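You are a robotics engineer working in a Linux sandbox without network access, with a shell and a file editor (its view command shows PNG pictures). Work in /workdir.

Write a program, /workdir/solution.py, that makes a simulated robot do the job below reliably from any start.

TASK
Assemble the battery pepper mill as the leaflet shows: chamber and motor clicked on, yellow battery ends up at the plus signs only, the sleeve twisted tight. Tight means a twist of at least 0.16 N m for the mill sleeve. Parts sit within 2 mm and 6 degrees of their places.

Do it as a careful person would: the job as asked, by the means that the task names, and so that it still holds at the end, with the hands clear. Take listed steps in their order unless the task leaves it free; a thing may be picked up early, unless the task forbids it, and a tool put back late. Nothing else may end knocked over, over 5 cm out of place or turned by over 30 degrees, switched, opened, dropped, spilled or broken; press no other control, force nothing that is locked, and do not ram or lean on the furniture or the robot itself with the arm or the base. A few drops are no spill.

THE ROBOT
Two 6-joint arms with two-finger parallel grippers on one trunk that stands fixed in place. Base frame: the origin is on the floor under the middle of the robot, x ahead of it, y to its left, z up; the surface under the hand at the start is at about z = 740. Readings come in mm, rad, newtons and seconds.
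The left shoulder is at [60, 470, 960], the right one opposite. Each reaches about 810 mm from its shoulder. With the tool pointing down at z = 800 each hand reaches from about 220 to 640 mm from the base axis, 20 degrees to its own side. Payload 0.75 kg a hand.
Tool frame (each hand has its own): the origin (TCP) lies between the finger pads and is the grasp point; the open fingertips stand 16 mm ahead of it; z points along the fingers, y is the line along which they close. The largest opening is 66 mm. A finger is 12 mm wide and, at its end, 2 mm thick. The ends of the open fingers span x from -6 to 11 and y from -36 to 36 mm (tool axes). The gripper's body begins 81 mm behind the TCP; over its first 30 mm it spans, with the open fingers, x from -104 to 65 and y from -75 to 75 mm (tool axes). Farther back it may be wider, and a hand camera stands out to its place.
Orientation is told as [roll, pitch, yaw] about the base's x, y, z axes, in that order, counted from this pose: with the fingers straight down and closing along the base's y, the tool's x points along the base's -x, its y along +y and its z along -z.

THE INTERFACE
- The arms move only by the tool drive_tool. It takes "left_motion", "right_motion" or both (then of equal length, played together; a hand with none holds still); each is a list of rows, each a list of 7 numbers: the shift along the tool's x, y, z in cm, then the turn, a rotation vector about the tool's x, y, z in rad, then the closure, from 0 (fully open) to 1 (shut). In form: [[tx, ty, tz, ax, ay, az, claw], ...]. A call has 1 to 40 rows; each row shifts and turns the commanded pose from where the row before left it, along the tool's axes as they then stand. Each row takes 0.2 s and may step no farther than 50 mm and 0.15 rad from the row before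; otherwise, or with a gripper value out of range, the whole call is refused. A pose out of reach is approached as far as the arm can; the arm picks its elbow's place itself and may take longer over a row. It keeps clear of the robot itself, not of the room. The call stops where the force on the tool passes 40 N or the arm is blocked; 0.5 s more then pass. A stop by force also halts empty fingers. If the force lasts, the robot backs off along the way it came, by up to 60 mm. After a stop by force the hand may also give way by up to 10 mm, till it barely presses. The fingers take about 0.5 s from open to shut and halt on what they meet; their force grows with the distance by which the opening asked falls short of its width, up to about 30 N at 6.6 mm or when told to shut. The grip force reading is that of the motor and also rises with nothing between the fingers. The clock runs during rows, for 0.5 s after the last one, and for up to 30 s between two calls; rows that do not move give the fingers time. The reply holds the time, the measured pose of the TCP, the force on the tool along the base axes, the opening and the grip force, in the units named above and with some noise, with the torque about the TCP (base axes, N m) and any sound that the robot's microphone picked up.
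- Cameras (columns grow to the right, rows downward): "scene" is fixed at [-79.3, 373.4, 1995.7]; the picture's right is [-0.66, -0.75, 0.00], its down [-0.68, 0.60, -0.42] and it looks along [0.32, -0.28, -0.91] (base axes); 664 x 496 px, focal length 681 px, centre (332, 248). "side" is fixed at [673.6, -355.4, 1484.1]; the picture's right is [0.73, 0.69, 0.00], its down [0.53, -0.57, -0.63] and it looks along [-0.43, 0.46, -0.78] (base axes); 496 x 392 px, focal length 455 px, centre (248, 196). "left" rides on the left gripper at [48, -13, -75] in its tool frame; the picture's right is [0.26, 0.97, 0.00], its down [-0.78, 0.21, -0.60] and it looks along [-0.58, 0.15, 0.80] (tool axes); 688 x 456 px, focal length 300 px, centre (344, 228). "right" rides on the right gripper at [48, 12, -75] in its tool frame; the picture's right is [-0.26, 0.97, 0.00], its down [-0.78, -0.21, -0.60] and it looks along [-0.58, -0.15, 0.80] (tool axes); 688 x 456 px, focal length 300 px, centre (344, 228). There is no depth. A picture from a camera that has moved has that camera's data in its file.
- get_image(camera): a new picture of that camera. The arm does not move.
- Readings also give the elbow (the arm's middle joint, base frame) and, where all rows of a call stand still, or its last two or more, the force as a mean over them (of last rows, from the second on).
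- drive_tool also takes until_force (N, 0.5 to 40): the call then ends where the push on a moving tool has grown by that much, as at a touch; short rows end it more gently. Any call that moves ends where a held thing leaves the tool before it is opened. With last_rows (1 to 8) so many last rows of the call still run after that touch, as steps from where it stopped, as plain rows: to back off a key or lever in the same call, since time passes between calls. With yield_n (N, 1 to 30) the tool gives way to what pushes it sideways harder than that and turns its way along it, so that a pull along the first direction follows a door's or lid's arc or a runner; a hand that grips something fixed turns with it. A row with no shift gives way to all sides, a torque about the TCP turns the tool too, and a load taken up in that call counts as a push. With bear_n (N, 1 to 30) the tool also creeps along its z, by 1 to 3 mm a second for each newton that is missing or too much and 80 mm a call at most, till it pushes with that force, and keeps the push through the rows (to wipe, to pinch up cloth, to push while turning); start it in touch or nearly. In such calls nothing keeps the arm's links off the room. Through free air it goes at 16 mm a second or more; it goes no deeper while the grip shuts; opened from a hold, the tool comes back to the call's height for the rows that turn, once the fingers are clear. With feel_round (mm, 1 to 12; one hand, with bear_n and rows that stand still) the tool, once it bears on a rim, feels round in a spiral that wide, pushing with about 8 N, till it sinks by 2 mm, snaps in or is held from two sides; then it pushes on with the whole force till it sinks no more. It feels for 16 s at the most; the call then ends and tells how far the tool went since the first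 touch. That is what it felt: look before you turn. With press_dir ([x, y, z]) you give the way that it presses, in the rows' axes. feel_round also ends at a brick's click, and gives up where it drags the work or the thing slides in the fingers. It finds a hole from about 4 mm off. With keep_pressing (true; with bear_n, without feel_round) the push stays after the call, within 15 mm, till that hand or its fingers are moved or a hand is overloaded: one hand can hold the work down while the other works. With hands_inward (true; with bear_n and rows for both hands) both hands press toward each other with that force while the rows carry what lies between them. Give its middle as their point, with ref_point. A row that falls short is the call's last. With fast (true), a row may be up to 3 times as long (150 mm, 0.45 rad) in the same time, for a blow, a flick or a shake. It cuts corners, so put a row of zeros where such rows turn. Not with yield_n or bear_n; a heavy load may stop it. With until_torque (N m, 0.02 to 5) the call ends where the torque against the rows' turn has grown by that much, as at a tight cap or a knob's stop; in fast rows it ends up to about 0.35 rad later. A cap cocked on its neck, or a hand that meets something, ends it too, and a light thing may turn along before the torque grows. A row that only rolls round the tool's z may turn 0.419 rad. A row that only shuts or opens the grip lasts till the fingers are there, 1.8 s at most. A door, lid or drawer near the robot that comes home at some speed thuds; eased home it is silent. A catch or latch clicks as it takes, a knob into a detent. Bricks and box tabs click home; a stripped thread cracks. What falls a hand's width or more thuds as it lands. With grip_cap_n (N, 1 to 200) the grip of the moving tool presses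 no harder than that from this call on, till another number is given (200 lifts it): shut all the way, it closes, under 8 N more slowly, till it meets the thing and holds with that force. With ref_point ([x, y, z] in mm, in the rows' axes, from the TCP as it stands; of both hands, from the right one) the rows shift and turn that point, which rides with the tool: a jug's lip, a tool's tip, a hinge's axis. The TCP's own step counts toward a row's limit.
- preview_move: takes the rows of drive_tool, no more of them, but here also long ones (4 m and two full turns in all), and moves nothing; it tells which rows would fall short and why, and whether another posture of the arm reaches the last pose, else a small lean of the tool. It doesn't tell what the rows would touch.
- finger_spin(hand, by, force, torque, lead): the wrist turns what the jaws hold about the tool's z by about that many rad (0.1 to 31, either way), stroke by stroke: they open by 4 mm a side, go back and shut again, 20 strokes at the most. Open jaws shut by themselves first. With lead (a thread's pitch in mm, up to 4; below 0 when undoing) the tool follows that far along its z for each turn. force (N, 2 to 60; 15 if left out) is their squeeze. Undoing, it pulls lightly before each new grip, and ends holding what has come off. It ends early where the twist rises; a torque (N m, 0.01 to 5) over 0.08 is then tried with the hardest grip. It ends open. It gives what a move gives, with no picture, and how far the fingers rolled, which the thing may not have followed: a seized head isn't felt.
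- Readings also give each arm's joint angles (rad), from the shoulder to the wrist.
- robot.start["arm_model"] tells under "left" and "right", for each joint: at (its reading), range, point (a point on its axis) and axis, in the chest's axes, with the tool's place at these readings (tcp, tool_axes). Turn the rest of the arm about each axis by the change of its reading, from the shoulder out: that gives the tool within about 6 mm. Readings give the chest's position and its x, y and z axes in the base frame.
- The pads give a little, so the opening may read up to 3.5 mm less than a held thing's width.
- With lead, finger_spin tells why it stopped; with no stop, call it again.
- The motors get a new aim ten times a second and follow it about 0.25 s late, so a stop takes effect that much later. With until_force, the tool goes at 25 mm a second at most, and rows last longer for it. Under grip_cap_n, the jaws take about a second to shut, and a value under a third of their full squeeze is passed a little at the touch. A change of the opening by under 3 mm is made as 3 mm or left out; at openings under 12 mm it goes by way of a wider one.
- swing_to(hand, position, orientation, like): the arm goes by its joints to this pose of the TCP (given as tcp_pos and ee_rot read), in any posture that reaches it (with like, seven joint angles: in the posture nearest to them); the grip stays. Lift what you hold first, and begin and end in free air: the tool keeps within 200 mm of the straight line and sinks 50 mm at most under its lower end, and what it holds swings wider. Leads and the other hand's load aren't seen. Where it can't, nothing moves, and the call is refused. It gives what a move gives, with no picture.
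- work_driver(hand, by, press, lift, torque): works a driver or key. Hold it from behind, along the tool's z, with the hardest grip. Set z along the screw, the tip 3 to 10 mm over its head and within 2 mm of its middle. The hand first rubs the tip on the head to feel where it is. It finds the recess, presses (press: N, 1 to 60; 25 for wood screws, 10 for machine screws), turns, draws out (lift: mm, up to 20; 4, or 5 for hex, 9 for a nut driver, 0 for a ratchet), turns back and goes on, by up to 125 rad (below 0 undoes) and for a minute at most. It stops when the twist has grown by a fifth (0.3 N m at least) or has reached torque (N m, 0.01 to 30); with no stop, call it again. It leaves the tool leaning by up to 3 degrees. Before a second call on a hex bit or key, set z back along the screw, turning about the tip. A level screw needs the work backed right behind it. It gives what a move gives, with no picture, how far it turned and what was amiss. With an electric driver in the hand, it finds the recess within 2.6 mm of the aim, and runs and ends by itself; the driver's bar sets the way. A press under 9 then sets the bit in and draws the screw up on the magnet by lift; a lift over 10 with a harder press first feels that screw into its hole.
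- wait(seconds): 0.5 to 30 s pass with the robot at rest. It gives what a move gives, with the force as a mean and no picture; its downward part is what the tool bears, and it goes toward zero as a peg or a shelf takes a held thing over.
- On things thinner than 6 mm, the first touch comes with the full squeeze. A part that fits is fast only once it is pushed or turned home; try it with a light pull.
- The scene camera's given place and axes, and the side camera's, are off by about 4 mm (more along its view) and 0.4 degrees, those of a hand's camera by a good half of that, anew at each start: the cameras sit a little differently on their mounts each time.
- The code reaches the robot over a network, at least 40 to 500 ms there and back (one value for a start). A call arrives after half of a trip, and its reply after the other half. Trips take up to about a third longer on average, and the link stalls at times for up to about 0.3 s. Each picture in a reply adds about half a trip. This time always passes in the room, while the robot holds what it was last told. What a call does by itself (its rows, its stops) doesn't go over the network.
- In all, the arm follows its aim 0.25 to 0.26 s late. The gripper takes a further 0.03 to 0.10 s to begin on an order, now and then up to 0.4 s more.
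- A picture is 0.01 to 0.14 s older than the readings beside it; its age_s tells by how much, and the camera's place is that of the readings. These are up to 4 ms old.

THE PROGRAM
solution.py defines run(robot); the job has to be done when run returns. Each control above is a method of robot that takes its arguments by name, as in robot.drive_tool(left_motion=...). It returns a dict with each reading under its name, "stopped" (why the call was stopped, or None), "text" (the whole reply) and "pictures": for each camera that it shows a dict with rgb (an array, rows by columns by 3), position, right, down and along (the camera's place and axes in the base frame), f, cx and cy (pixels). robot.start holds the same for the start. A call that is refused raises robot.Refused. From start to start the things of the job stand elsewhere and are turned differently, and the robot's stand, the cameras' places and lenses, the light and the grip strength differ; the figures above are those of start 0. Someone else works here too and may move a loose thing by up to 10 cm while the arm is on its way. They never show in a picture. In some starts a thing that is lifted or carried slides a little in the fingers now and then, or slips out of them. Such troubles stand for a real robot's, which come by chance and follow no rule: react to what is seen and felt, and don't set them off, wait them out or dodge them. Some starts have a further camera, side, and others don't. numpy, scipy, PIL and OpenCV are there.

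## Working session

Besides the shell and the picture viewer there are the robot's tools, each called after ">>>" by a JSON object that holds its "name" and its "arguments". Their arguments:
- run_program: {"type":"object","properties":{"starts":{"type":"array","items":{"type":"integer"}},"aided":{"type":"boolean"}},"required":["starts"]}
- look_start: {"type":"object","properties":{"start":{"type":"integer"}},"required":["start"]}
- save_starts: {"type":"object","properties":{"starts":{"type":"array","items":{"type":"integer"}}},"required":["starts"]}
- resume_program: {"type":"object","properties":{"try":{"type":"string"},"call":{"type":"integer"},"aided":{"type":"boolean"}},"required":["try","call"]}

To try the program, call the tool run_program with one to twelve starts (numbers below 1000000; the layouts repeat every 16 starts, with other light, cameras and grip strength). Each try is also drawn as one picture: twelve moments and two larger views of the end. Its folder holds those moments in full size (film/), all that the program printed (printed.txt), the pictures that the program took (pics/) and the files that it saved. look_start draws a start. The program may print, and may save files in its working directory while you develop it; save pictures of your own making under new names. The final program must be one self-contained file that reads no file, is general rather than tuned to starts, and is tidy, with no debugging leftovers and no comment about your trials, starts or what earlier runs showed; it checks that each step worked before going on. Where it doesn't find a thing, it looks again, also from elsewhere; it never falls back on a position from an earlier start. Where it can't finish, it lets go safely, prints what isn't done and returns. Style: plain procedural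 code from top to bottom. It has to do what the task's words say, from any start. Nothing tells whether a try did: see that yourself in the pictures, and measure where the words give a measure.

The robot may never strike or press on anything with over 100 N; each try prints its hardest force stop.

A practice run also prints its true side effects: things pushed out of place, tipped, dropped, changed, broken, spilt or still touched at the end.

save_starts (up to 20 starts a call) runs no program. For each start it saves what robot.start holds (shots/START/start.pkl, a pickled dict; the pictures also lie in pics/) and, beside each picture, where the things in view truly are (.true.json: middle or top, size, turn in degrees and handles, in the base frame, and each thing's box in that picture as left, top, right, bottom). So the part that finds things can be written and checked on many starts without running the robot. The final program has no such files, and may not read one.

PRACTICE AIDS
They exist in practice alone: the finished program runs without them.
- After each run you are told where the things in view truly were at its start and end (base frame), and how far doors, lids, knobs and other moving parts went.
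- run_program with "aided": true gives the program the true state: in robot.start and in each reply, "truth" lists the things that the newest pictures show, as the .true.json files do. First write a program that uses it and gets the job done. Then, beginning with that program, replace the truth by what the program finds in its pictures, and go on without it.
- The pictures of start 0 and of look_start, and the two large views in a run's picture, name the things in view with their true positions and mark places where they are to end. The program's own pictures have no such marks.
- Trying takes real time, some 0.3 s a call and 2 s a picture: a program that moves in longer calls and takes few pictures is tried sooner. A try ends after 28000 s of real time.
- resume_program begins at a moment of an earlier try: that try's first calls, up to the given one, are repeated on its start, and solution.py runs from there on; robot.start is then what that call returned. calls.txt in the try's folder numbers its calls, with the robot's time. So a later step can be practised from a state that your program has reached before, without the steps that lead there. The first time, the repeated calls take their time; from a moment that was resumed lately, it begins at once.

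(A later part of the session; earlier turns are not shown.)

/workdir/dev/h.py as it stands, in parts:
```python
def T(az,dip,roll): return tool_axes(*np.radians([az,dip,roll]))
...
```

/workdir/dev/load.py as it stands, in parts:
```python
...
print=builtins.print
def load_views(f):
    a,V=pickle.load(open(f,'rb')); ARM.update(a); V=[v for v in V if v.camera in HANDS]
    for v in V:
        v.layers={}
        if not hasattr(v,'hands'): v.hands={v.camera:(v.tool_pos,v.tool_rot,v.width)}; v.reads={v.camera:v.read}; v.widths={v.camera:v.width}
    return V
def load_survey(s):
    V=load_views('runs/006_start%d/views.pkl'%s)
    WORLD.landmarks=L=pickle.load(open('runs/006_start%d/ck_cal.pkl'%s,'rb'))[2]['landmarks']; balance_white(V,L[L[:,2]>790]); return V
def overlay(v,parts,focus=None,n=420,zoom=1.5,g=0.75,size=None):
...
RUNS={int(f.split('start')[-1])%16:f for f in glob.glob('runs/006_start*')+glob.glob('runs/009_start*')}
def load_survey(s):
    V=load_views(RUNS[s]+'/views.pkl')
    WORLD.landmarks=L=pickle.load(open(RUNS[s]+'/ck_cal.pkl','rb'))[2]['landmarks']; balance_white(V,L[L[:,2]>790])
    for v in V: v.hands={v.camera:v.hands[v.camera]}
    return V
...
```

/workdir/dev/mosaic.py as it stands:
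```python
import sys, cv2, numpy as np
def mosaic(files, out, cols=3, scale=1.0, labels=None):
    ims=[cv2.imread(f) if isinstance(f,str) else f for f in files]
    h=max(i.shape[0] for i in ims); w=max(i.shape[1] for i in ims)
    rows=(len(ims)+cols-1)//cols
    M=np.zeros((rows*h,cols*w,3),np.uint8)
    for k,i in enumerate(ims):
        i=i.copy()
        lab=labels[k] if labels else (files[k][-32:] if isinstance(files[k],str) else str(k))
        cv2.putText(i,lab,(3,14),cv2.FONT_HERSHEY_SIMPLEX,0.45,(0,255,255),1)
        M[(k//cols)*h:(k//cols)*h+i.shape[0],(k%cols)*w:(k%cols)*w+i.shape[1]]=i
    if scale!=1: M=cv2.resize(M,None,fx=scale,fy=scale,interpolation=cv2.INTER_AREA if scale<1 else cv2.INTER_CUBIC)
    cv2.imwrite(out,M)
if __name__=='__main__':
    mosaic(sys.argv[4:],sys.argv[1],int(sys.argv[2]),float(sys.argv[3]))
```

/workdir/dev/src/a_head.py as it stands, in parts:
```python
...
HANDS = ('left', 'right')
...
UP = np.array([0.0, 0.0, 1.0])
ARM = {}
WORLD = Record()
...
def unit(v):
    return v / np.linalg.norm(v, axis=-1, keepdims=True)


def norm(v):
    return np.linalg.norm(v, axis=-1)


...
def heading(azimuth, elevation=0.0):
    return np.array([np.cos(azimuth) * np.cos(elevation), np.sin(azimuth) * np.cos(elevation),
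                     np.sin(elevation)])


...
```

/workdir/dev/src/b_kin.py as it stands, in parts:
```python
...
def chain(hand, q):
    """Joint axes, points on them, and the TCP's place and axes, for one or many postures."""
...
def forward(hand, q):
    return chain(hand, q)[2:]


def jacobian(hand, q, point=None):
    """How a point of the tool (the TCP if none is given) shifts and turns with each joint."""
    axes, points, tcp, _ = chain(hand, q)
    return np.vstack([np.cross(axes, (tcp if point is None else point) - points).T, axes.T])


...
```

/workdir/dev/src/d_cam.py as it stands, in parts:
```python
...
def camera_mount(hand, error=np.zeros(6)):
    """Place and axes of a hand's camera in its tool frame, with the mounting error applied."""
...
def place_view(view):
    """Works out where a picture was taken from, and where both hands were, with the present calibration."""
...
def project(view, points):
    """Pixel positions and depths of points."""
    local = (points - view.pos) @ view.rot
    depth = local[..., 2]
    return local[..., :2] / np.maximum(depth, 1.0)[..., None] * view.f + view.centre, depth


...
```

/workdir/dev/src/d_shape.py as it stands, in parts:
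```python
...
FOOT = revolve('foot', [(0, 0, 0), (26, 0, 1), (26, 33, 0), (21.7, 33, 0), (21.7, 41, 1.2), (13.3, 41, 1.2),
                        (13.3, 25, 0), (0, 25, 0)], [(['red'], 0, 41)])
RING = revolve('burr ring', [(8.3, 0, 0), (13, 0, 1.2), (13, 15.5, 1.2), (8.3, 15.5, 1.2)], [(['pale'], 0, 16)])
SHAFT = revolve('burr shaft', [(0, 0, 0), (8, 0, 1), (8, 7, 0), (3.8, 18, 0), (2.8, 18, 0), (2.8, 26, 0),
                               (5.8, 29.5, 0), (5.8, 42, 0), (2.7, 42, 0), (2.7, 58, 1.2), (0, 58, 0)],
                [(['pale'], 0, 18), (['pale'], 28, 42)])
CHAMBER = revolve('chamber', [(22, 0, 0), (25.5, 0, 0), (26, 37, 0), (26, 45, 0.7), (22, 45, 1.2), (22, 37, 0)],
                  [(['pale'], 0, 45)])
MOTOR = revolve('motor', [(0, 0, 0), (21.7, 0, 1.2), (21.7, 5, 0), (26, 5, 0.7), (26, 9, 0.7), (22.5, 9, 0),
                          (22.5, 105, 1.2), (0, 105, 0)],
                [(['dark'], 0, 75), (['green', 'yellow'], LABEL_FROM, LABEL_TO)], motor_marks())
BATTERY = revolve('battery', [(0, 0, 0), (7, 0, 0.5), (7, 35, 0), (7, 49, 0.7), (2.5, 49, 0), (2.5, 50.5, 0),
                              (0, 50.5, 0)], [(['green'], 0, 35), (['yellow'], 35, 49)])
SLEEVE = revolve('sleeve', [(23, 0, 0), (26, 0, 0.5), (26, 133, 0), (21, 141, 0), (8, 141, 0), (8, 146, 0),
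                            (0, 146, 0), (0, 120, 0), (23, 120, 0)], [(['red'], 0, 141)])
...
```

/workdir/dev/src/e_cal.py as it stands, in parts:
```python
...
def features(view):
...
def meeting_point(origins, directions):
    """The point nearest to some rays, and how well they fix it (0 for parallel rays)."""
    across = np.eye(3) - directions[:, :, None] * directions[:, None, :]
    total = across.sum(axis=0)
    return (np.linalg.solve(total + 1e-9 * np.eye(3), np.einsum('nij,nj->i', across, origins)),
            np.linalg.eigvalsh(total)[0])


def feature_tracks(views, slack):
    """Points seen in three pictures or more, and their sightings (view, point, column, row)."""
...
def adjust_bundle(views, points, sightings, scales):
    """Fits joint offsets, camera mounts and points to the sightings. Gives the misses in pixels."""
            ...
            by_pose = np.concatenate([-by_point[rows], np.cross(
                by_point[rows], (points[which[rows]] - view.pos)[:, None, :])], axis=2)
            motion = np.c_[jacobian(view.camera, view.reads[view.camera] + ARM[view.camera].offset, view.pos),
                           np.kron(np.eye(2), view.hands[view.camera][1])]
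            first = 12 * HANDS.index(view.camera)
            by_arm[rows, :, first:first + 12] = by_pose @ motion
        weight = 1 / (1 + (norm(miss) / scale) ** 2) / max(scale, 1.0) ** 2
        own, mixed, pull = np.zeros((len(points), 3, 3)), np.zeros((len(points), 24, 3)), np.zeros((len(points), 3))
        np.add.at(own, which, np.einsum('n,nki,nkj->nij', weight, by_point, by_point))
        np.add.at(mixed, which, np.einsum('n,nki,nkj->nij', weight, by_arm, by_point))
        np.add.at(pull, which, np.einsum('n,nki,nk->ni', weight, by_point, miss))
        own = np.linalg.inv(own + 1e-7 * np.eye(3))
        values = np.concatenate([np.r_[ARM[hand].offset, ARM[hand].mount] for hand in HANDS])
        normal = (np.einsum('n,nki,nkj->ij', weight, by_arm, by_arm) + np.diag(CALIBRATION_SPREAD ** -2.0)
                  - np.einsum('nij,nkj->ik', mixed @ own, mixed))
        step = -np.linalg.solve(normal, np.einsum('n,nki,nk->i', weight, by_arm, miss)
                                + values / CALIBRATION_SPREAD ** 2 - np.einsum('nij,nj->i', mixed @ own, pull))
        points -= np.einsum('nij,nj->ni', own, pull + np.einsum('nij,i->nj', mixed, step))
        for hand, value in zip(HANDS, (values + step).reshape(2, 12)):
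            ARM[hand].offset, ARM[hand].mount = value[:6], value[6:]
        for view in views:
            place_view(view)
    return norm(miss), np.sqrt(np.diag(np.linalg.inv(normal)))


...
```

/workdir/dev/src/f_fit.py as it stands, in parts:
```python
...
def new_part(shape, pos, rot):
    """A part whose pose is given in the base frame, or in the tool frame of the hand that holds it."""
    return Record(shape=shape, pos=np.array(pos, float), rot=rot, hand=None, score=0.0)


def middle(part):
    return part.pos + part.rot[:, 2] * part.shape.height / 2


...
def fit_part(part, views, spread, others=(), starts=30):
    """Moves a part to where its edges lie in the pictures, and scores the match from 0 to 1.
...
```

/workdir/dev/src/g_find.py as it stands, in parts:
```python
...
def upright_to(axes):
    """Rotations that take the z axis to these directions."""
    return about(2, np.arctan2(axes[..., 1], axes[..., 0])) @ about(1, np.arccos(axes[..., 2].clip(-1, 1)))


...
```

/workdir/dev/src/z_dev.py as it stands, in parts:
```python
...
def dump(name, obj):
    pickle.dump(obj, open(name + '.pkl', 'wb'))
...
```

```bash
cd /workdir; cut -c1-260 runs/010_start0/log.txt | grep -v '^ view' | head -80; grep -c '^ view' runs/010_start0/log.txt; grep '^ view' runs/010_start0/log.txt | awk '{print $NF}' | tr '\n' ' '; ls runs/010_start0
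```

```text
foot 140 0.1907038688659668
burr shaft 120 0.1573636531829834
burr ring 97 0.16691017150878906
chamber 193 0.23077130317687988
motor 137 0.1747591495513916
sleeve 150 2.430598735809326
battery 95 0.7083160877227783
press at [300.  60. 776.] [19.5]
0 None [300.75  61.08 756.03] [ 3.  -3.9 15.1] [ 0.46  0.33 -0.06] [  2.79  18.68  11.26   7.24 -18.74  -0.42]
4 None [300.66  61.08 756.02] [ 3.9 -6.  20.5] [ 0.31  0.42 -0.02] [  1.9   38.35  19.08   9.52 -17.14  -0.7 ]
8 None [300.66  61.18 756.02] [ 2.4 -2.4 28.3] [-0.08  0.15 -0.05] [  2.33  59.14  24.61   8.64 -12.37   0.33]
12 None [300.56  61.18 756.02] [ 6.6 -9.6 36.9] [ 0.21  0.45 -0.03] [  2.15  78.25  33.59   8.73 -12.45   0.15]
   #278 drive_tool {}: stopped in row 2 (left hand): the force on the tool passed its limit at 45 N (the readings are from after the stop); the commanded pose is now the measured one
16 stopped in row 2 (left hand): the force on the tool passed its limit at 45 N (the readings are from after the stop); the commanded pose is now the measured one [301.14  62.77 756.12] [0.9 0.2 0.5] [ 0.28  0.1  -0.05] [0. 0. 0. 0. 0. 0.]
press at [324.34 449.8  781.31] [15.58]
0 None [327.15 443.15 762.13] [-3.6 -1.9 21.9] [0.07 0.06 0.  ] [-16.16  10.87 -11.19 -36.23 -31.34  10.84]
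4 None [327.45 443.76 761.93] [-3.4 -4.1 29.4] [-0.52 -0.24  0.04] [-13.78  18.17  -8.49 -37.45 -51.57  20.31]
   #285 drive_tool {}: stopped in row 3 (left hand): the force on the tool passed its limit at 40 N (the readings are from after the stop); the commanded pose is now the measured one
8 stopped in row 3 (left hand): the force on the tool passed its limit at 40 N (the readings are from after the stop); the commanded pose is now the measured one [327.95 443.56 762.44] [ 0.8 -0.8  3.3] [0.2  0.1  0.08] [0. 0. 0. 0. 0. 0.]
press at [472.   200.   773.86] [16.27]
   #289 drive_tool {}: stopped in row 5 (left hand): the force on the tool passed its limit at 40 N (the readings are from after the stop); the commanded pose is now the measured one
0 None [469.98 201.41 754.77] [-1.9  1.9  0.3] [-0.15 -0.03 -0.17] [ 0.18  0.17  0.75 -4.34 -0.77  0.97]
4 None [469.98 201.51 754.77] [ 2.7 -2.5  6.9] [ 0.1  -0.05  0.14] [ 0.22 19.67 10.72  2.37 -1.01  3.64]
8 None [469.93 201.32 754.38] [ 4.4 -6.7 17.4] [ 0.24 -0.06  0.2 ] [  0.43  39.06  17.3   22.26   5.29 -12.01]
12 None [469.82 201.31 754.37] [ 5.3 -5.9 22.9] [ 0.14 -0.21  0.16] [ 0.9  58.75 27.88 22.75  5.5  -3.58]
16 None [469.72 201.31 754.18] [ 8.9 -7.9 28.7] [ 0.09 -0.21  0.16] [  0.15  77.53  38.06  31.79   4.33 -10.54]
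   #295 drive_tool {}: stopped in row 3 (left hand): the force on the tool passed its limit at 48 N (the readings are from after the stop); the commanded pose is now the measured one
20 stopped in row 3 (left hand): the force on the tool passed its limit at 48 N (the readings are from after the stop); the commanded pose is now the measured one [469.91 201.41 754.66] [-1.1  3.1  2.9] [-0.22 -0.06 -0.21] [0. 0. 0. 0. 0. 0.]
55
[19.36] [12.59] [22.06] [18.66] [20.75] [7.39] [18.22] [25.16] [18.92] [13.09] [11.91] [12.87] [7.] [29.03] [9.41] [23.37] [22.28] [20.39] [20.9] [20.55] [7.91] [19.23] [15.13] [13.03] [20.7] [14.41] [15.04] [14.45] [21.8] [16.94] [13.77] [15.96] [27.39] [26.5] [34.14] [30.37] [19.56] [17.85] [13.33] [10.4] [20.98] [39.25] [23.91] [34.51] [36.03] [30.76] [40.98] [21.35] [19.35] [15.26] [18.25] [23.56] [18.32] [12.98] [16.11] calls.txt
film
film.png
log.txt
pics
press.pkl
printed.txt
solution.py
views.pkl
```

```bash
cd /workdir; cat > /tmp/k.py <<'E'
exec(open('dev/load.py').read())
log=pickle.load(open('runs/010_start0/press.pkl','rb'))
for c,r,f,m in log:
    J=jacobian('left',r); J[:3]/=1000
    tau=-J.T@np.r_[f,m]
    print(((c-r)*1000).round(1), tau.round(2))
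E
python3 /tmp/k.py
```

```text
[  2.8  18.7  11.3   7.2 -18.7  -0.4] [0.24 7.62 4.87 0.11 0.43 0.06]
[  1.9  38.3  19.1   9.5 -17.1  -0.7] [ 0.15 10.74  7.1  -0.06  0.98  0.02]
[  2.3  59.1  24.6   8.6 -12.4   0.3] [ 0.36 14.14  7.91  0.07  0.71  0.05]
[  2.2  78.2  33.6   8.7 -12.4   0.1] [ 0.39 19.52 12.77 -0.01  1.99  0.03]
[0. 0. 0. 0. 0. 0.] [ 0.37  0.   -0.07  0.21 -0.24  0.05]
[-16.2  10.9 -11.2 -36.2 -31.3  10.8] [-0.6   4.09 -1.06  0.32 -3.11 -0.01]
[-13.8  18.2  -8.5 -37.4 -51.6  20.3] [-1.14  5.62 -1.17  0.25 -5.13 -0.07]
[0. 0. 0. 0. 0. 0.] [-0.11  0.81  0.27 -0.16 -0.39 -0.05]
[ 0.2  0.2  0.7 -4.3 -0.8  1. ] [ 0.09 -0.28 -0.9  -0.04 -0.17  0.07]
[ 0.2 19.7 10.7  2.4 -1.   3.6] [-0.14  4.08  3.27  0.43  0.35 -0.07]
[  0.4  39.1  17.3  22.3   5.3 -12. ] [-1.33  9.93  7.58  0.99  1.02 -0.05]
[ 0.9 58.7 27.9 22.8  5.5 -3.6] [-0.8  12.81  9.25  1.31  0.98 -0.07]
[  0.1  77.5  38.1  31.8   4.3 -10.5] [-0.63 16.49 12.43  1.78  1.4  -0.09]
[0. 0. 0. 0. 0. 0.] [ 0.75  1.02 -0.23  0.13 -0.32  0.07]
```

```bash
cd /workdir; cat > dev/p1.py <<'E'
exec(open('dev/load.py').read())
S=load_survey(0); white={h:ARM[h].white for h in HANDS}
V=load_views('runs/010_start0/views.pkl')
for h in HANDS: ARM[h].white=white[h]
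def tp(shape,c,axis): 
    axis=unit(np.array(axis,float)); return new_part(shape,np.array(c,float)-axis*shape.height/2,upright_to(axis))
WORLD.parts=[tp(FOOT,(371,133,760.5),UP),tp(RING,(425,332,758),UP),tp(SHAFT,(440,98,769),UP),tp(CHAMBER,(394,264,772.5),UP),
      tp(MOTOR,(269,162,764),-heading(np.radians(-30))),tp(SLEEVE,(430,-88,776),-heading(np.radians(25)))]+[tp(BATTERY,c,heading(-.087)) for c in ((305,-5,757),(301,-51,757),(296,-97,757),(292,-143,757))]
def vs(i): return [v for v in V if v.tag==i]
def fit(i):
    P=WORLD.parts[i]; w=2/max(P.shape.height/2,P.shape.radius)
    for k in (1,.3): fit_part(P,vs(i),np.array([2,2,2,w,w,w])*k,WORLD.parts)
    print(P.shape.name,middle(P),P.rot[:,2].round(3),round(P.score,2),P.support,np.sqrt(np.diag(P.doubt))[:3]); return P
if __name__=='__main__' and len(sys.argv)>1:
  for i in map(int,sys.argv[1:]):
    P=fit(i); cv2.imwrite('/tmp/p%d.png'%i,mosaic([overlay(v,[P],n=420,zoom=1.15) for v in vs(i)],3))
E
cat dev/mosaic.py; python3 dev/p1.py 0 1 2 3 4 5 7
```

```text
import sys, cv2, numpy as np
def mosaic(files, out, cols=3, scale=1.0, labels=None):
    ims=[cv2.imread(f) if isinstance(f,str) else f for f in files]
    h=max(i.shape[0] for i in ims); w=max(i.shape[1] for i in ims)
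    rows=(len(ims)+cols-1)//cols
    M=np.zeros((rows*h,cols*w,3),np.uint8)
    for k,i in enumerate(ims):
        i=i.copy()
        lab=labels[k] if labels else (files[k][-32:] if isinstance(files[k],str) else str(k))
        cv2.putText(i,lab,(3,14),cv2.FONT_HERSHEY_SIMPLEX,0.45,(0,255,255),1)
        M[(k//cols)*h:(k//cols)*h+i.shape[0],(k%cols)*w:(k%cols)*w+i.shape[1]]=i
    if scale!=1: M=cv2.resize(M,None,fx=scale,fy=scale,interpolation=cv2.INTER_AREA if scale<1 else cv2.INTER_CUBIC)
    cv2.imwrite(out,M)
if __name__=='__main__':
    mosaic(sys.argv[4:],sys.argv[1],int(sys.argv[2]),float(sys.argv[3]))
foot [370.06 133.4  760.73] [ 0.02 -0.01  1.  ] 0.36 2161 [0.05 0.06 0.05]Traceback (most recent call last):
  File "/workdir/dev/p1.py", line 16, in <module>
    P=fit(i); cv2.imwrite('/tmp/p%d.png'%i,mosaic([overlay(v,[P],n=420,zoom=1.15) for v in vs(i)],3))
                                           ~~~~~~^^^^^^^^^^^^^^^^^^^^^^^^^^^^^^^^^^^^^^^^^^^^^^^^^^^
  File "/workdir/dev/mosaic.py", line 13, in mosaic
    cv2.imwrite(out,M)
    ~~~~~~~~~~~^^^^^^^
cv2.error: OpenCV(4.12.0) :-1: error: (-5:Bad argument) in function 'imwrite'
> Overload resolution failed:
>  - Expected 'filename' to be a str or path-like object
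>  - Expected 'filename' to be a str or path-like object
```

```bash
cd /workdir; sed -i "s#cv2.imwrite('/tmp/p%d.png'%i,mosaic(\[overlay(v,\[P\],n=420,zoom=1.15) for v in vs(i)\],3))#mosaic([overlay(v,[P],n=420,zoom=1.15) for v in vs(i)],'/tmp/p%d.png'%i,3)#" dev/p1.py; python3 dev/p1.py 0 1 2 3 4 5 7
```

```text
foot [370.06 133.4  760.73] [ 0.02 -0.01  1.  ] 0.36 2161 [0.05 0.06 0.05]
burr ring [423.63 333.6  758.04] [ 0.02 -0.01  1.  ] 0.3 1109 [0.06 0.07 0.06]
burr shaft [439.53  99.55 768.74] [0.01 0.01 1.  ] 0.26 1109 [0.07 0.07 0.08]
chamber [392.89 265.22 772.62] [ 0. -0.  1.] 0.37 2553 [0.05 0.05 0.04]
motor [267.01 163.06 764.46] [-0.86  0.52 -0.03] 0.36 1867 [0.06 0.06 0.06]
sleeve [429.07 -86.99 774.96] [-0.91 -0.41 -0.  ] 0.37 1572 [0.11 0.07 0.07]
battery [300.62 -49.55 755.71] [ 0.99 -0.1   0.01] 0.39 601 [0.08 0.07 0.09]
```

View /tmp/p0.png

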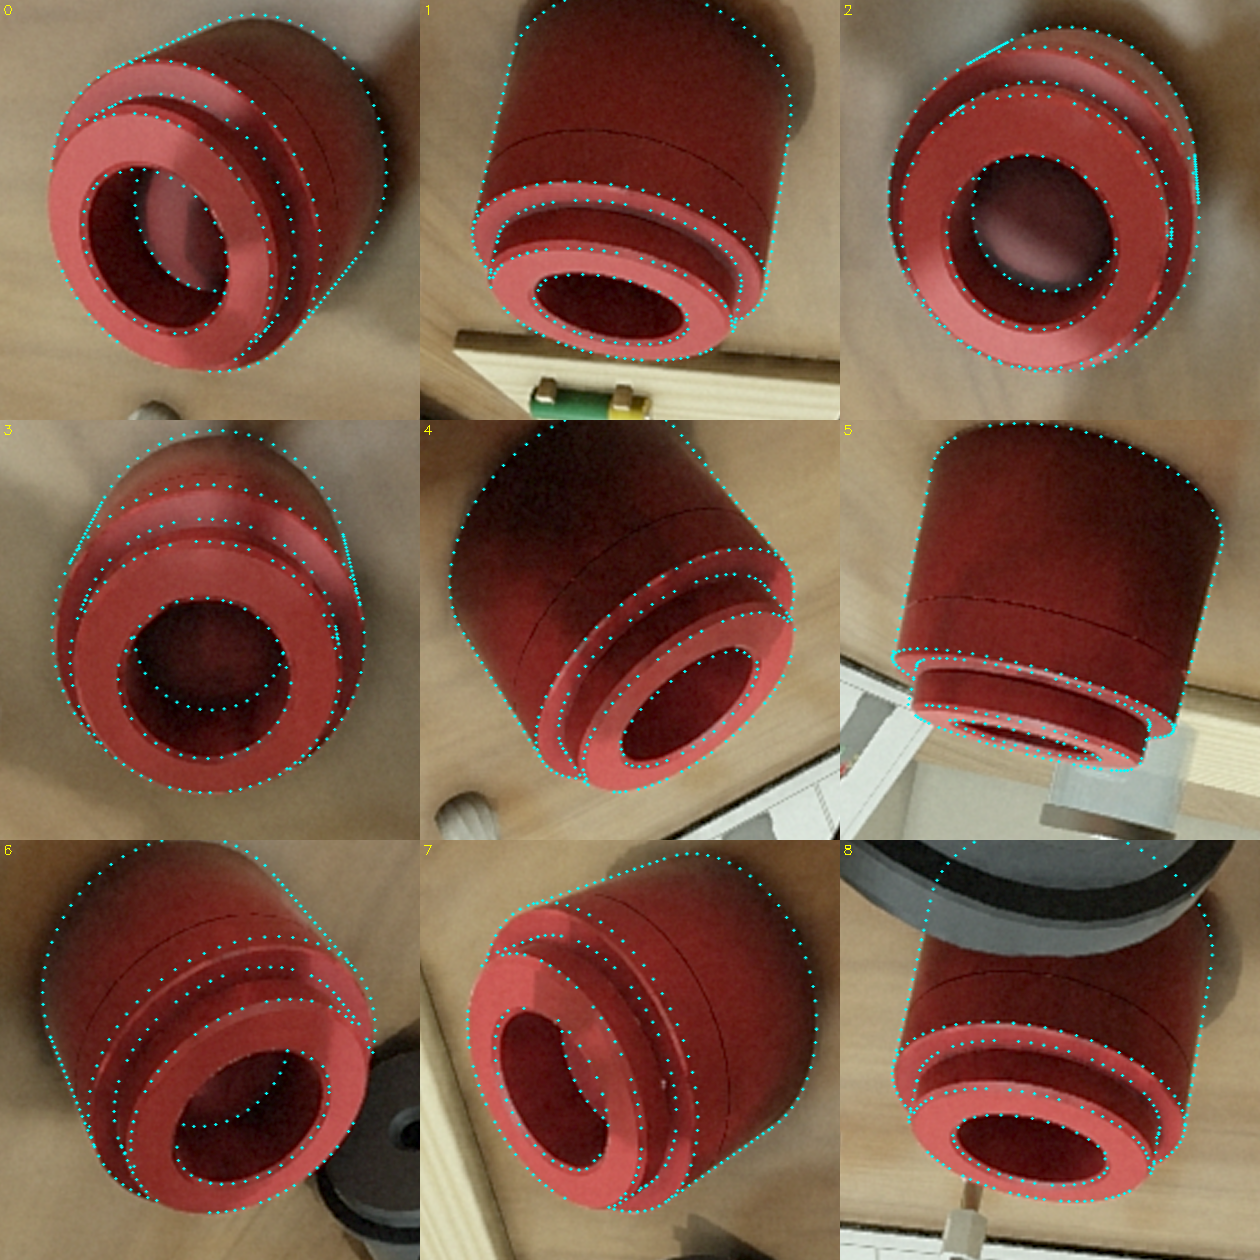

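```bash
cd /workdir; cat > /tmp/c.py <<'E'
exec(open('dev/load.py').read())
S=load_survey(0); white={h:ARM[h].white for h in HANDS}; S=load_views(RUNS[0]+'/views.pkl')
old={h:np.r_[ARM[h].offset,ARM[h].mount] for h in HANDS}
V=load_views('runs/010_start0/views.pkl')
A=S+V; t=time.time()
for v in A: place_view(v); v.spots,v.descriptors=features(v)
P,sg=feature_tracks(A,0.012); print(len(P),len(sg),time.time()-t)
pickle.dump((P,sg),open('/tmp/tracks.pkl','wb'))
pos0=[v.pos for v in A]
miss,doubt=adjust_bundle(A,P,sg,[2,1,1,.7,.5,.5])
print(np.median(miss))
for h in HANDS: print(h,(np.r_[ARM[h].offset,ARM[h].mount]-old[h])*([57.3]*6+[1]*3+[57.3]*3), np.degrees(ARM[h].offset))
print(np.array([np.median(miss[sg[:,0]==i]) if (sg[:,0]==i).any() else -1 for i in range(len(A))]))
print(np.array([(sg[:,0]==i).sum() for i in range(len(A))]))
print(np.array([norm(v.pos-p) for v,p in zip(A,pos0)]))
E
python3 /tmp/c.py
```

```text
1047 4547 23.25453519821167
0.43888410537092615
left [ 0.05 -0.05  0.07  0.01 -0.04  0.03  0.49  0.06  0.45 -0.01 -0.09 -0.  ] [-0.27  0.26 -0.21  0.2   0.74  1.99]
right [ 0.02 -0.11  0.12  0.01 -0.07  0.02 -0.49  0.05 -0.27 -0.    0.09 -0.  ] [-0.62 -0.02 -0.18  2.15  0.52 -2.51]
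[0.69 0.46 0.46 0.38 0.78 0.47 0.39 0.44 0.45 0.5  0.48 0.61 0.38 0.52 0.45 0.49 0.22 0.36 0.53 0.46 0.26 0.44 0.28 0.44 0.37 0.74 0.29 0.4  0.46 0.41 0.3  0.7  2.49 4.09 0.41 0.42 0.44 0.43 0.11
 0.88 1.83 1.25 0.95 0.56 0.38 0.41 0.39 0.25 0.15 0.19 0.41 0.56 0.6  1.39 0.37 0.36 0.42 0.28 1.14 0.41 0.82 0.36 0.28 3.56 0.84 0.27 0.32 0.38 0.35 0.76 0.16 0.3  0.72 0.76 0.34 0.64 0.89 0.33
 0.4  0.79 0.84]
[133 132 114  60  89 105 109  73 134 147 138 128 112 107 132  73  78 143 122  91 124  89 184 110 113  65  54  15  30  43  90  10  10   7  76  67 106  39   3  11   6  14  33  14  25  65  30  16  10
  13   9  26  14   7  52  87  30  12   7  30  37  80   5   4  35   6  19  87  36  29   5  12  20  41  51  33  22  17  12  24   6]
[1.04 1.03 1.04 1.07 1.12 0.63 1.05 1.07 0.7  0.5  0.38 0.24 0.8  0.51 0.48 0.56 0.29 0.36 1.06 0.51 0.18 0.73 0.79 0.8  1.   0.77 0.94 0.66 0.49 0.97 0.79 0.64 0.98 0.41 0.81 0.53 0.59 0.63 0.28
 0.86 1.06 0.74 0.75 0.68 0.74 0.71 0.85 0.97 0.89 0.9  0.86 0.99 0.75 0.89 0.4  0.85 0.76 0.7  0.4  0.71 0.86 0.94 0.73 0.91 0.74 0.77 0.71 0.96 0.87 0.71 1.01 1.09 0.97 1.02 0.99 0.89 0.72 0.99
 1.08 1.   1.05]
```

```bash
cd /workdir; cat > dev/ba2.py <<'E'
exec(open('dev/load.py').read())
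def grav(hand,q):
    ax,pts,tcp,rot=chain(hand,q)
    ms=[(0.8,(pts[1]+pts[2])/2,2),(0.6,pts[2]+.45*(pts[3]-pts[2]),3),(0.25,pts[3]+rot[:,2]*35,5),(0.65,tcp-rot[:,2]*95-rot[:,0]*GX,6)]
    t=np.zeros(6)
    for m,c,n in ms:
        t[:n]+=(np.cross(c-pts[:n],[0,0,-9.81*m/1000])*ax[:n]).sum(1)
    return t
GX=5
def ba(A,P,sg,phi,prior,scales=(2,1,1,.7,.5,.5,.5,.5),intr=False):
    """phi(view)->6xK"""
    P=P.copy(); F=[phi(v) for v in A]; K=F[0].shape[1]+6; th=np.zeros((2,K))
    for i,h in enumerate(HANDS): th[i,:6]=OFF[h][:6]; th[i,-6:]=OFF[h][6:]
    sp=np.tile(np.r_[prior,2,2,2,.003,.003,.003],2); by,wh=sg[:,0].astype(int),sg[:,1].astype(int)
    for sc in scales:
        miss=np.zeros((len(wh),2)); bp=np.zeros((len(wh),2,3)); bA=np.zeros((len(wh),2,2*K))
        for i,v in enumerate(A):
            k=HANDS.index(v.camera); q=v.reads[v.camera]+F[i]@th[k,:-6]; pos,rot=forward(v.camera,q); pl,ax=camera_mount(v.camera,th[k,-6:])
            v.pos,v.rot=pos+rot@pl,rot@ax; r=by==i
            px,d=project(v,P[wh[r]]); miss[r]=px-sg[r,2:]
            sl=np.concatenate([np.broadcast_to(v.f*np.eye(2),(len(d),2,2)),(v.centre-px)[:,:,None]],2)
            bp[r]=sl/np.maximum(d,20)[:,None,None]@v.rot.T
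            bq=np.concatenate([-bp[r],np.cross(bp[r],(P[wh[r]]-v.pos)[:,None,:])],2)
            bA[r,:,k*K:k*K+K]=bq@np.c_[jacobian(v.camera,q,v.pos)@F[i],np.kron(np.eye(2),rot)]
        w=1/(1+(norm(miss)/sc)**2)/max(sc,1)**2*4
        own=np.zeros((len(P),3,3)); mix=np.zeros((len(P),2*K,3)); pull=np.zeros((len(P),3))
        np.add.at(own,wh,np.einsum('n,nki,nkj->nij',w,bp,bp)); np.add.at(mix,wh,np.einsum('nki,nkj->nij',bA*w[:,None,None],bp)); np.add.at(pull,wh,np.einsum('n,nki,nk->ni',w,bp,miss))
        own=np.linalg.inv(own+1e-7*np.eye(3)); B=bA.reshape(-1,2*K); mo=mix@own
        N=(B*np.repeat(w,2)[:,None]).T@B+np.diag(sp**-2.)-mo.transpose(1,0,2).reshape(2*K,-1)@mix.transpose(1,0,2).reshape(2*K,-1).T
        st=-np.linalg.solve(N,np.einsum('n,nki,nk->i',w,bA,miss)+th.ravel()/sp**2-np.einsum('nij,nj->i',mo,pull))
        P-=np.einsum('nij,nj->ni',own,pull+np.einsum('nij,i->nj',mix,st)); th+=st.reshape(2,K)
    m=norm(miss); return th,np.sqrt(np.diag(np.linalg.inv(N))).reshape(2,K),m,np.log(1+(m/.5)**2).sum(),P
P0=[.03,.02,.02,.04,.04,.08]
if __name__=='__main__':
    S=load_views(RUNS[0]+'/views.pkl'); V=load_views('runs/010_start0/views.pkl'); A=S+V
    OFF={h:np.r_[ARM[h].offset,ARM[h].mount] for h in HANDS}; P,sg=pickle.load(open('/tmp/tracks.pkl','rb'))
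    for i,v in enumerate(A):
        v.q=v.reads[v.camera]; v.g=grav(v.camera,v.q); v.dq=np.sign(v.q-A[i-1].reads[v.camera])
    I=np.eye(6)
    M={'base':(lambda v:I,[]),'grav':(lambda v:np.c_[I,np.diag(v.g)],[.01]*3+[.05]*3),'sgn':(lambda v:np.c_[I,np.diag(np.tanh(v.g/.05))],[.01]*6),
     'gain':(lambda v:np.c_[I,np.diag(v.q)],[.02]*6),'sincos':(lambda v:np.c_[I,np.diag(np.sin(v.q)),np.diag(np.cos(v.q))],[.02]*12),'dir':(lambda v:np.c_[I,np.diag(v.dq)],[.01]*6)}
    for n,(f,p) in M.items():
        th,sd,m,c,_=ba(A,P,sg,f,P0+p); print(n,round(np.median(m),3),round(c)); 
        if p: print((th[:,6:-6]*1000).round(1)); print((sd[:,6:-6]*1000).round(1))
E
python3 dev/ba2.py
```

```text
Traceback (most recent call last):
  File "/workdir/dev/ba2.py", line 38, in <module>
    v.q=v.reads[v.camera]; v.g=grav(v.camera,v.q); v.dq=np.sign(v.q-A[i-1].reads[v.camera])
                                                                    ~~~~~~~~~~~~^^^^^^^^^^
KeyError: 'right'
```

```bash
cd /workdir; sed -i 's/A\[i-1\].reads\[v.camera\]/A[i-1].reads.get(v.camera,v.q)/' dev/ba2.py; python3 dev/ba2.py
```

```text
base 0.415 5389
grav 0.389 5298
[[  0.    0.   -0.4  -1.9  -0.1 -22.2]
 [  0.    0.1  -0.6   2.6   2.6  -6.4]]
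[[10.   0.   0.1  0.3  0.3  8. ]
 [10.   0.1  0.2  0.4  0.5 15.9]]
sgn 0.405 5341
[[ 0.   1.  -0.8 -0.5  0.2 -1.1]
 [ 0.  -0.2 -0.5  0.6  0.1 -1.3]]
[[10.   8.9  8.9  0.1  0.1  0.4]
 [10.   8.9  8.9  0.1  0.1  0.8]]
gain 0.406 5344
[[-0.5  0.4  0.4  0.2  0.3  0.1]
 [-0.  -0.8 -0.7 -1.1 -0.7 -0.1]]
[[0.3 0.4 0.3 0.1 0.2 0.1]
 [0.4 0.5 0.4 0.2 0.3 0.1]]
sincos 0.393 5266
[[ 1.   1.8 -2.4  1.2  3.9  0.5  2.6  1.6 -0.3  0.2  1.8 -0.1]
 [ 0.1  0.8 -0.8 -0.9  1.3  0.1 -0.3  1.7  0.4 -1.1  0.7  0.3]]
[[0.4 0.5 0.4 0.1 0.8 0.1 0.5 0.5 0.3 0.1 0.4 0.2]
 [0.6 0.9 1.2 0.2 1.8 0.2 0.8 1.4 0.4 0.4 0.9 0.2]]
dir 0.407 5348
[[-0.  -0.  -0.1  0.1 -0.1  0.1]
 [ 0.   0.   0.  -0.4 -0.1 -0.2]]
[[0.  0.  0.  0.1 0.1 0.1]
 [0.1 0.1 0.1 0.1 0.1 0.1]]
```

```bash
cd /workdir; cat > /tmp/c2.py <<'E'
__name__='x'
exec(open('dev/ba2.py').read())
S=load_views(RUNS[0]+'/views.pkl'); V=load_views('runs/010_start0/views.pkl'); A=S+V
OFF={h:np.r_[ARM[h].offset,ARM[h].mount] for h in HANDS}; P,sg=pickle.load(open('/tmp/tracks.pkl','rb'))
th,sd,m,c,P=ba(A,P,sg,lambda v:np.eye(6),P0)
for i,v in enumerate(A):
    r=sg[:,0]==i; e=project(v,P[sg[r,1].astype(int)])[0]-sg[r,2:]
    if np.median(norm(e))>0.7 or i in(26,27,28): print(i,v.camera,r.sum(),np.median(e,0),np.median(norm(e-np.median(e,0))).round(2),v.reads[v.camera],grav(v.camera,v.reads[v.camera]))
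for h in HANDS:
    b=np.array(ARM[h].biases); print(h,(b.std(0)*[1,1,1,1000,1000,1000]), np.abs(b-np.median(b,0)).max(0)*[1,1,1,1000,1000,1000])
E
python3 /tmp/c2.py; ls runs/010_start0/pics | head -5; cat $(ls runs/010_start0/pics/*.json | sed -n 7p)
```

```text
4 left 89 [-0.24 -0.06] 0.8 [0.11 0.21 1.72 0.77 1.48 0.99] [ 0.    5.34  3.12 -0.47 -0.2   0.  ]
25 right 65 [ 0.13 -0.12] 0.67 [-0.28 -0.79  2.74  1.02  0.75 -2.14] [ 0.    0.43  3.6  -0.43  0.07 -0.02]
26 left 54 [0.07 0.01] 0.24 [ 0.62  0.41  2.02  0.86  0.47 -0.5 ] [ 0.    5.8   2.56 -0.17  0.05  0.01]
27 left 15 [0.09 0.19] 0.35 [ 0.46  0.66  1.69  0.91  1.08 -2.24] [ 0.    6.71  2.41 -0.39 -0.33 -0.  ]
28 left 30 [-0.04 -0.17] 0.25 [ 0.79  0.68  1.39  0.13  1.19 -1.4 ] [ 0.    7.32  2.95 -0.1  -0.09  0.  ]
32 left 10 [-0.24 -0.09] 2.57 [0.72 0.95 0.96 0.18 1.72 2.41] [ 0.    8.07  2.88 -0.1  -0.37 -0.01]
33 left 7 [-0.18 -0.16] 3.79 [ 1.1   1.08  0.85 -0.47  1.84 -2.76] [ 0.    8.24  2.78  0.3  -0.44  0.02]
40 left 6 [-0.23 -0.79] 1.42 [0.43 0.72 1.66 1.09 0.88 1.01] [ 0.    7.02  2.5  -0.34 -0.26  0.  ]
41 left 14 [0.11 0.19] 1.34 [ 0.4   0.78  1.63  1.34  1.04 -2.32] [ 0.    7.17  2.45 -0.43 -0.44 -0.  ]
42 left 33 [-0.02  0.18] 0.84 [ 0.12  0.61  1.71  0.54  1.11 -1.28] [ 0.    6.52  2.4  -0.27 -0.24  0.01]
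58 left 7 [-0.   -0.09] 1.03 [ 0.63  1.03  0.9  -0.06  1.98 -2.2 ] [ 0.    8.05  2.68  0.02 -0.54  0.02]
60 left 37 [-0.02  0.02] 0.82 [ 1.08  0.27  2.03 -0.23  0.77  0.15] [ 0.    5.23  2.66  0.09  0.07 -0.01]
63 left 4 [-2.88 -0.13] 3.54 [0.81 0.64 1.52 0.22 1.47 2.43] [ 0.    6.72  2.5  -0.12 -0.37 -0.01]
64 left 35 [ 0.12 -0.02] 0.7 [ 0.69  0.53  1.72  0.47  1.21 -1.33] [ 0.    6.28  2.5  -0.27 -0.25  0.01]
73 right 41 [ 0.11 -0.31] 0.52 [ 1.26  1.09  0.9  -0.98  1.65  2.16] [ 0.    8.38  2.91  0.58 -0.35  0.  ]
76 right 22 [0.3  0.12] 0.68 [ 1.12  0.66  1.49 -0.23  0.92  0.22] [ 0.    7.28  2.97  0.12  0.07 -0.01]
79 right 24 [ 0.1  -0.18] 0.71 [ 1.31  1.08  0.88 -0.58  1.75  2.44] [ 0.    8.26  2.81  0.39 -0.4   0.  ]
80 right 6 [-0.12  0.61] 1.02 [ 0.82  0.58  2.26  2.36  0.79 -2.85] [ 0.    5.56  1.58 -0.12 -0.64  0.  ]
left [0.15 0.17 0.16 0.67 0.91 0.9 ] [0.39 0.4  0.34 2.18 3.73 4.59]
right [0.16 0.16 0.15 0.7  0.67 0.65] [0.42 0.36 0.4  2.68 2.5  1.28]
075_left.json
075_left.png
080_left.json
080_left.png
085_left.json
{"position": [441.8, 78.3, 860.6], "right": [-0.8339, -0.4177, 0.3608], "down": [0.0333, 0.6145, 0.7883], "along": [-0.5509, 0.6693, -0.4985], "f": 299.5, "cx": 344.0, "cy": 228.0, "age_s": 0.035}
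```

```bash
cd /workdir; cat > /tmp/c3.py <<'E'
__name__='x'
exec(open('dev/p1.py').read())
import copy
def perview():
    for i in (0,1,3,4,5,7):
        P=fit(i); out=[]
        for v in vs(i):
            Q=copy.copy(P); fit_part(Q,[v],[.7,.7,.7,.002,.002,.002],[o for o in WORLD.parts if o is not P],10); out.append(norm(((middle(Q)-middle(P))@v.rot)[:2]))
        print('   ',np.array(out))
perview()
P,sg=pickle.load(open('/tmp/tracks.pkl','rb')); A=S+V
adjust_bundle(A,P,sg,[2,1,1,.7,.5,.5]); perview()
pickle.dump({h:(ARM[h].offset,ARM[h].mount) for h in HANDS},open('/tmp/cal0.pkl','wb'))
E
python3 /tmp/c3.py
```

```text
foot [370.06 133.4  760.73] [ 0.02 -0.01  1.  ] 0.36 2161 [0.05 0.06 0.05]
    [0.3  0.37 0.24 0.22 0.34 0.52 0.46 0.17 0.03]
burr ring [423.63 333.6  758.04] [ 0.02 -0.01  1.  ] 0.3 1109 [0.06 0.07 0.06]
    [0.25 0.66 0.18 0.06 0.05 0.3  0.38 0.43 0.14]
chamber [392.89 265.22 772.62] [ 0. -0.  1.] 0.37 2553 [0.05 0.05 0.04]
    [0.15 0.43 0.32 0.41 0.38 0.59 0.29 0.28 0.71]
motor [267.01 163.06 764.46] [-0.86  0.52 -0.03] 0.36 1867 [0.06 0.06 0.06]
    [0.23 0.13 0.49 0.67 0.32 0.36 0.11 0.27]
sleeve [429.07 -86.99 774.96] [-0.91 -0.41 -0.  ] 0.37 1572 [0.11 0.07 0.07]
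    [0.28 0.09 0.35 0.1  0.53 0.2  0.49 0.31]
battery [300.62 -49.55 755.71] [ 0.99 -0.1   0.01] 0.39 601 [0.08 0.07 0.09]
    [0.06 0.17 0.06 0.46 0.34]
foot [369.73 133.43 760.42] [0.02 0.01 1.  ] 0.36 2166 [0.05 0.05 0.05]
    [0.62 0.19 0.11 0.36 0.36 0.28 0.23 0.21 0.2 ]
burr ring [423.17 333.45 757.81] [ 0.   -0.01  1.  ] 0.29 1106 [0.07 0.07 0.06]
    [0.22 0.39 0.16 0.15 0.13 0.45 0.28 0.24 0.36]
chamber [392.39 264.72 772.32] [0.01 0.   1.  ] 0.36 2555 [0.05 0.05 0.04]
    [0.11 0.49 0.46 0.52 0.37 0.48 0.34 0.14 0.59]
motor [266.52 163.02 764.11] [-0.86  0.52 -0.03] 0.37 1868 [0.06 0.06 0.06]
    [0.08 0.22 0.47 0.5  0.36 0.51 0.1  0.13]
sleeve [429.05 -86.99 775.45] [-0.91 -0.41 -0.  ] 0.39 1568 [0.11 0.07 0.07]
    [0.16 0.24 0.32 0.18 1.47 0.12 0.28 0.06]
battery [300.25 -49.53 756.32] [ 0.99 -0.1   0.01] 0.41 601 [0.08 0.07 0.08]
    [0.2  0.12 0.05 0.23 0.13]
```

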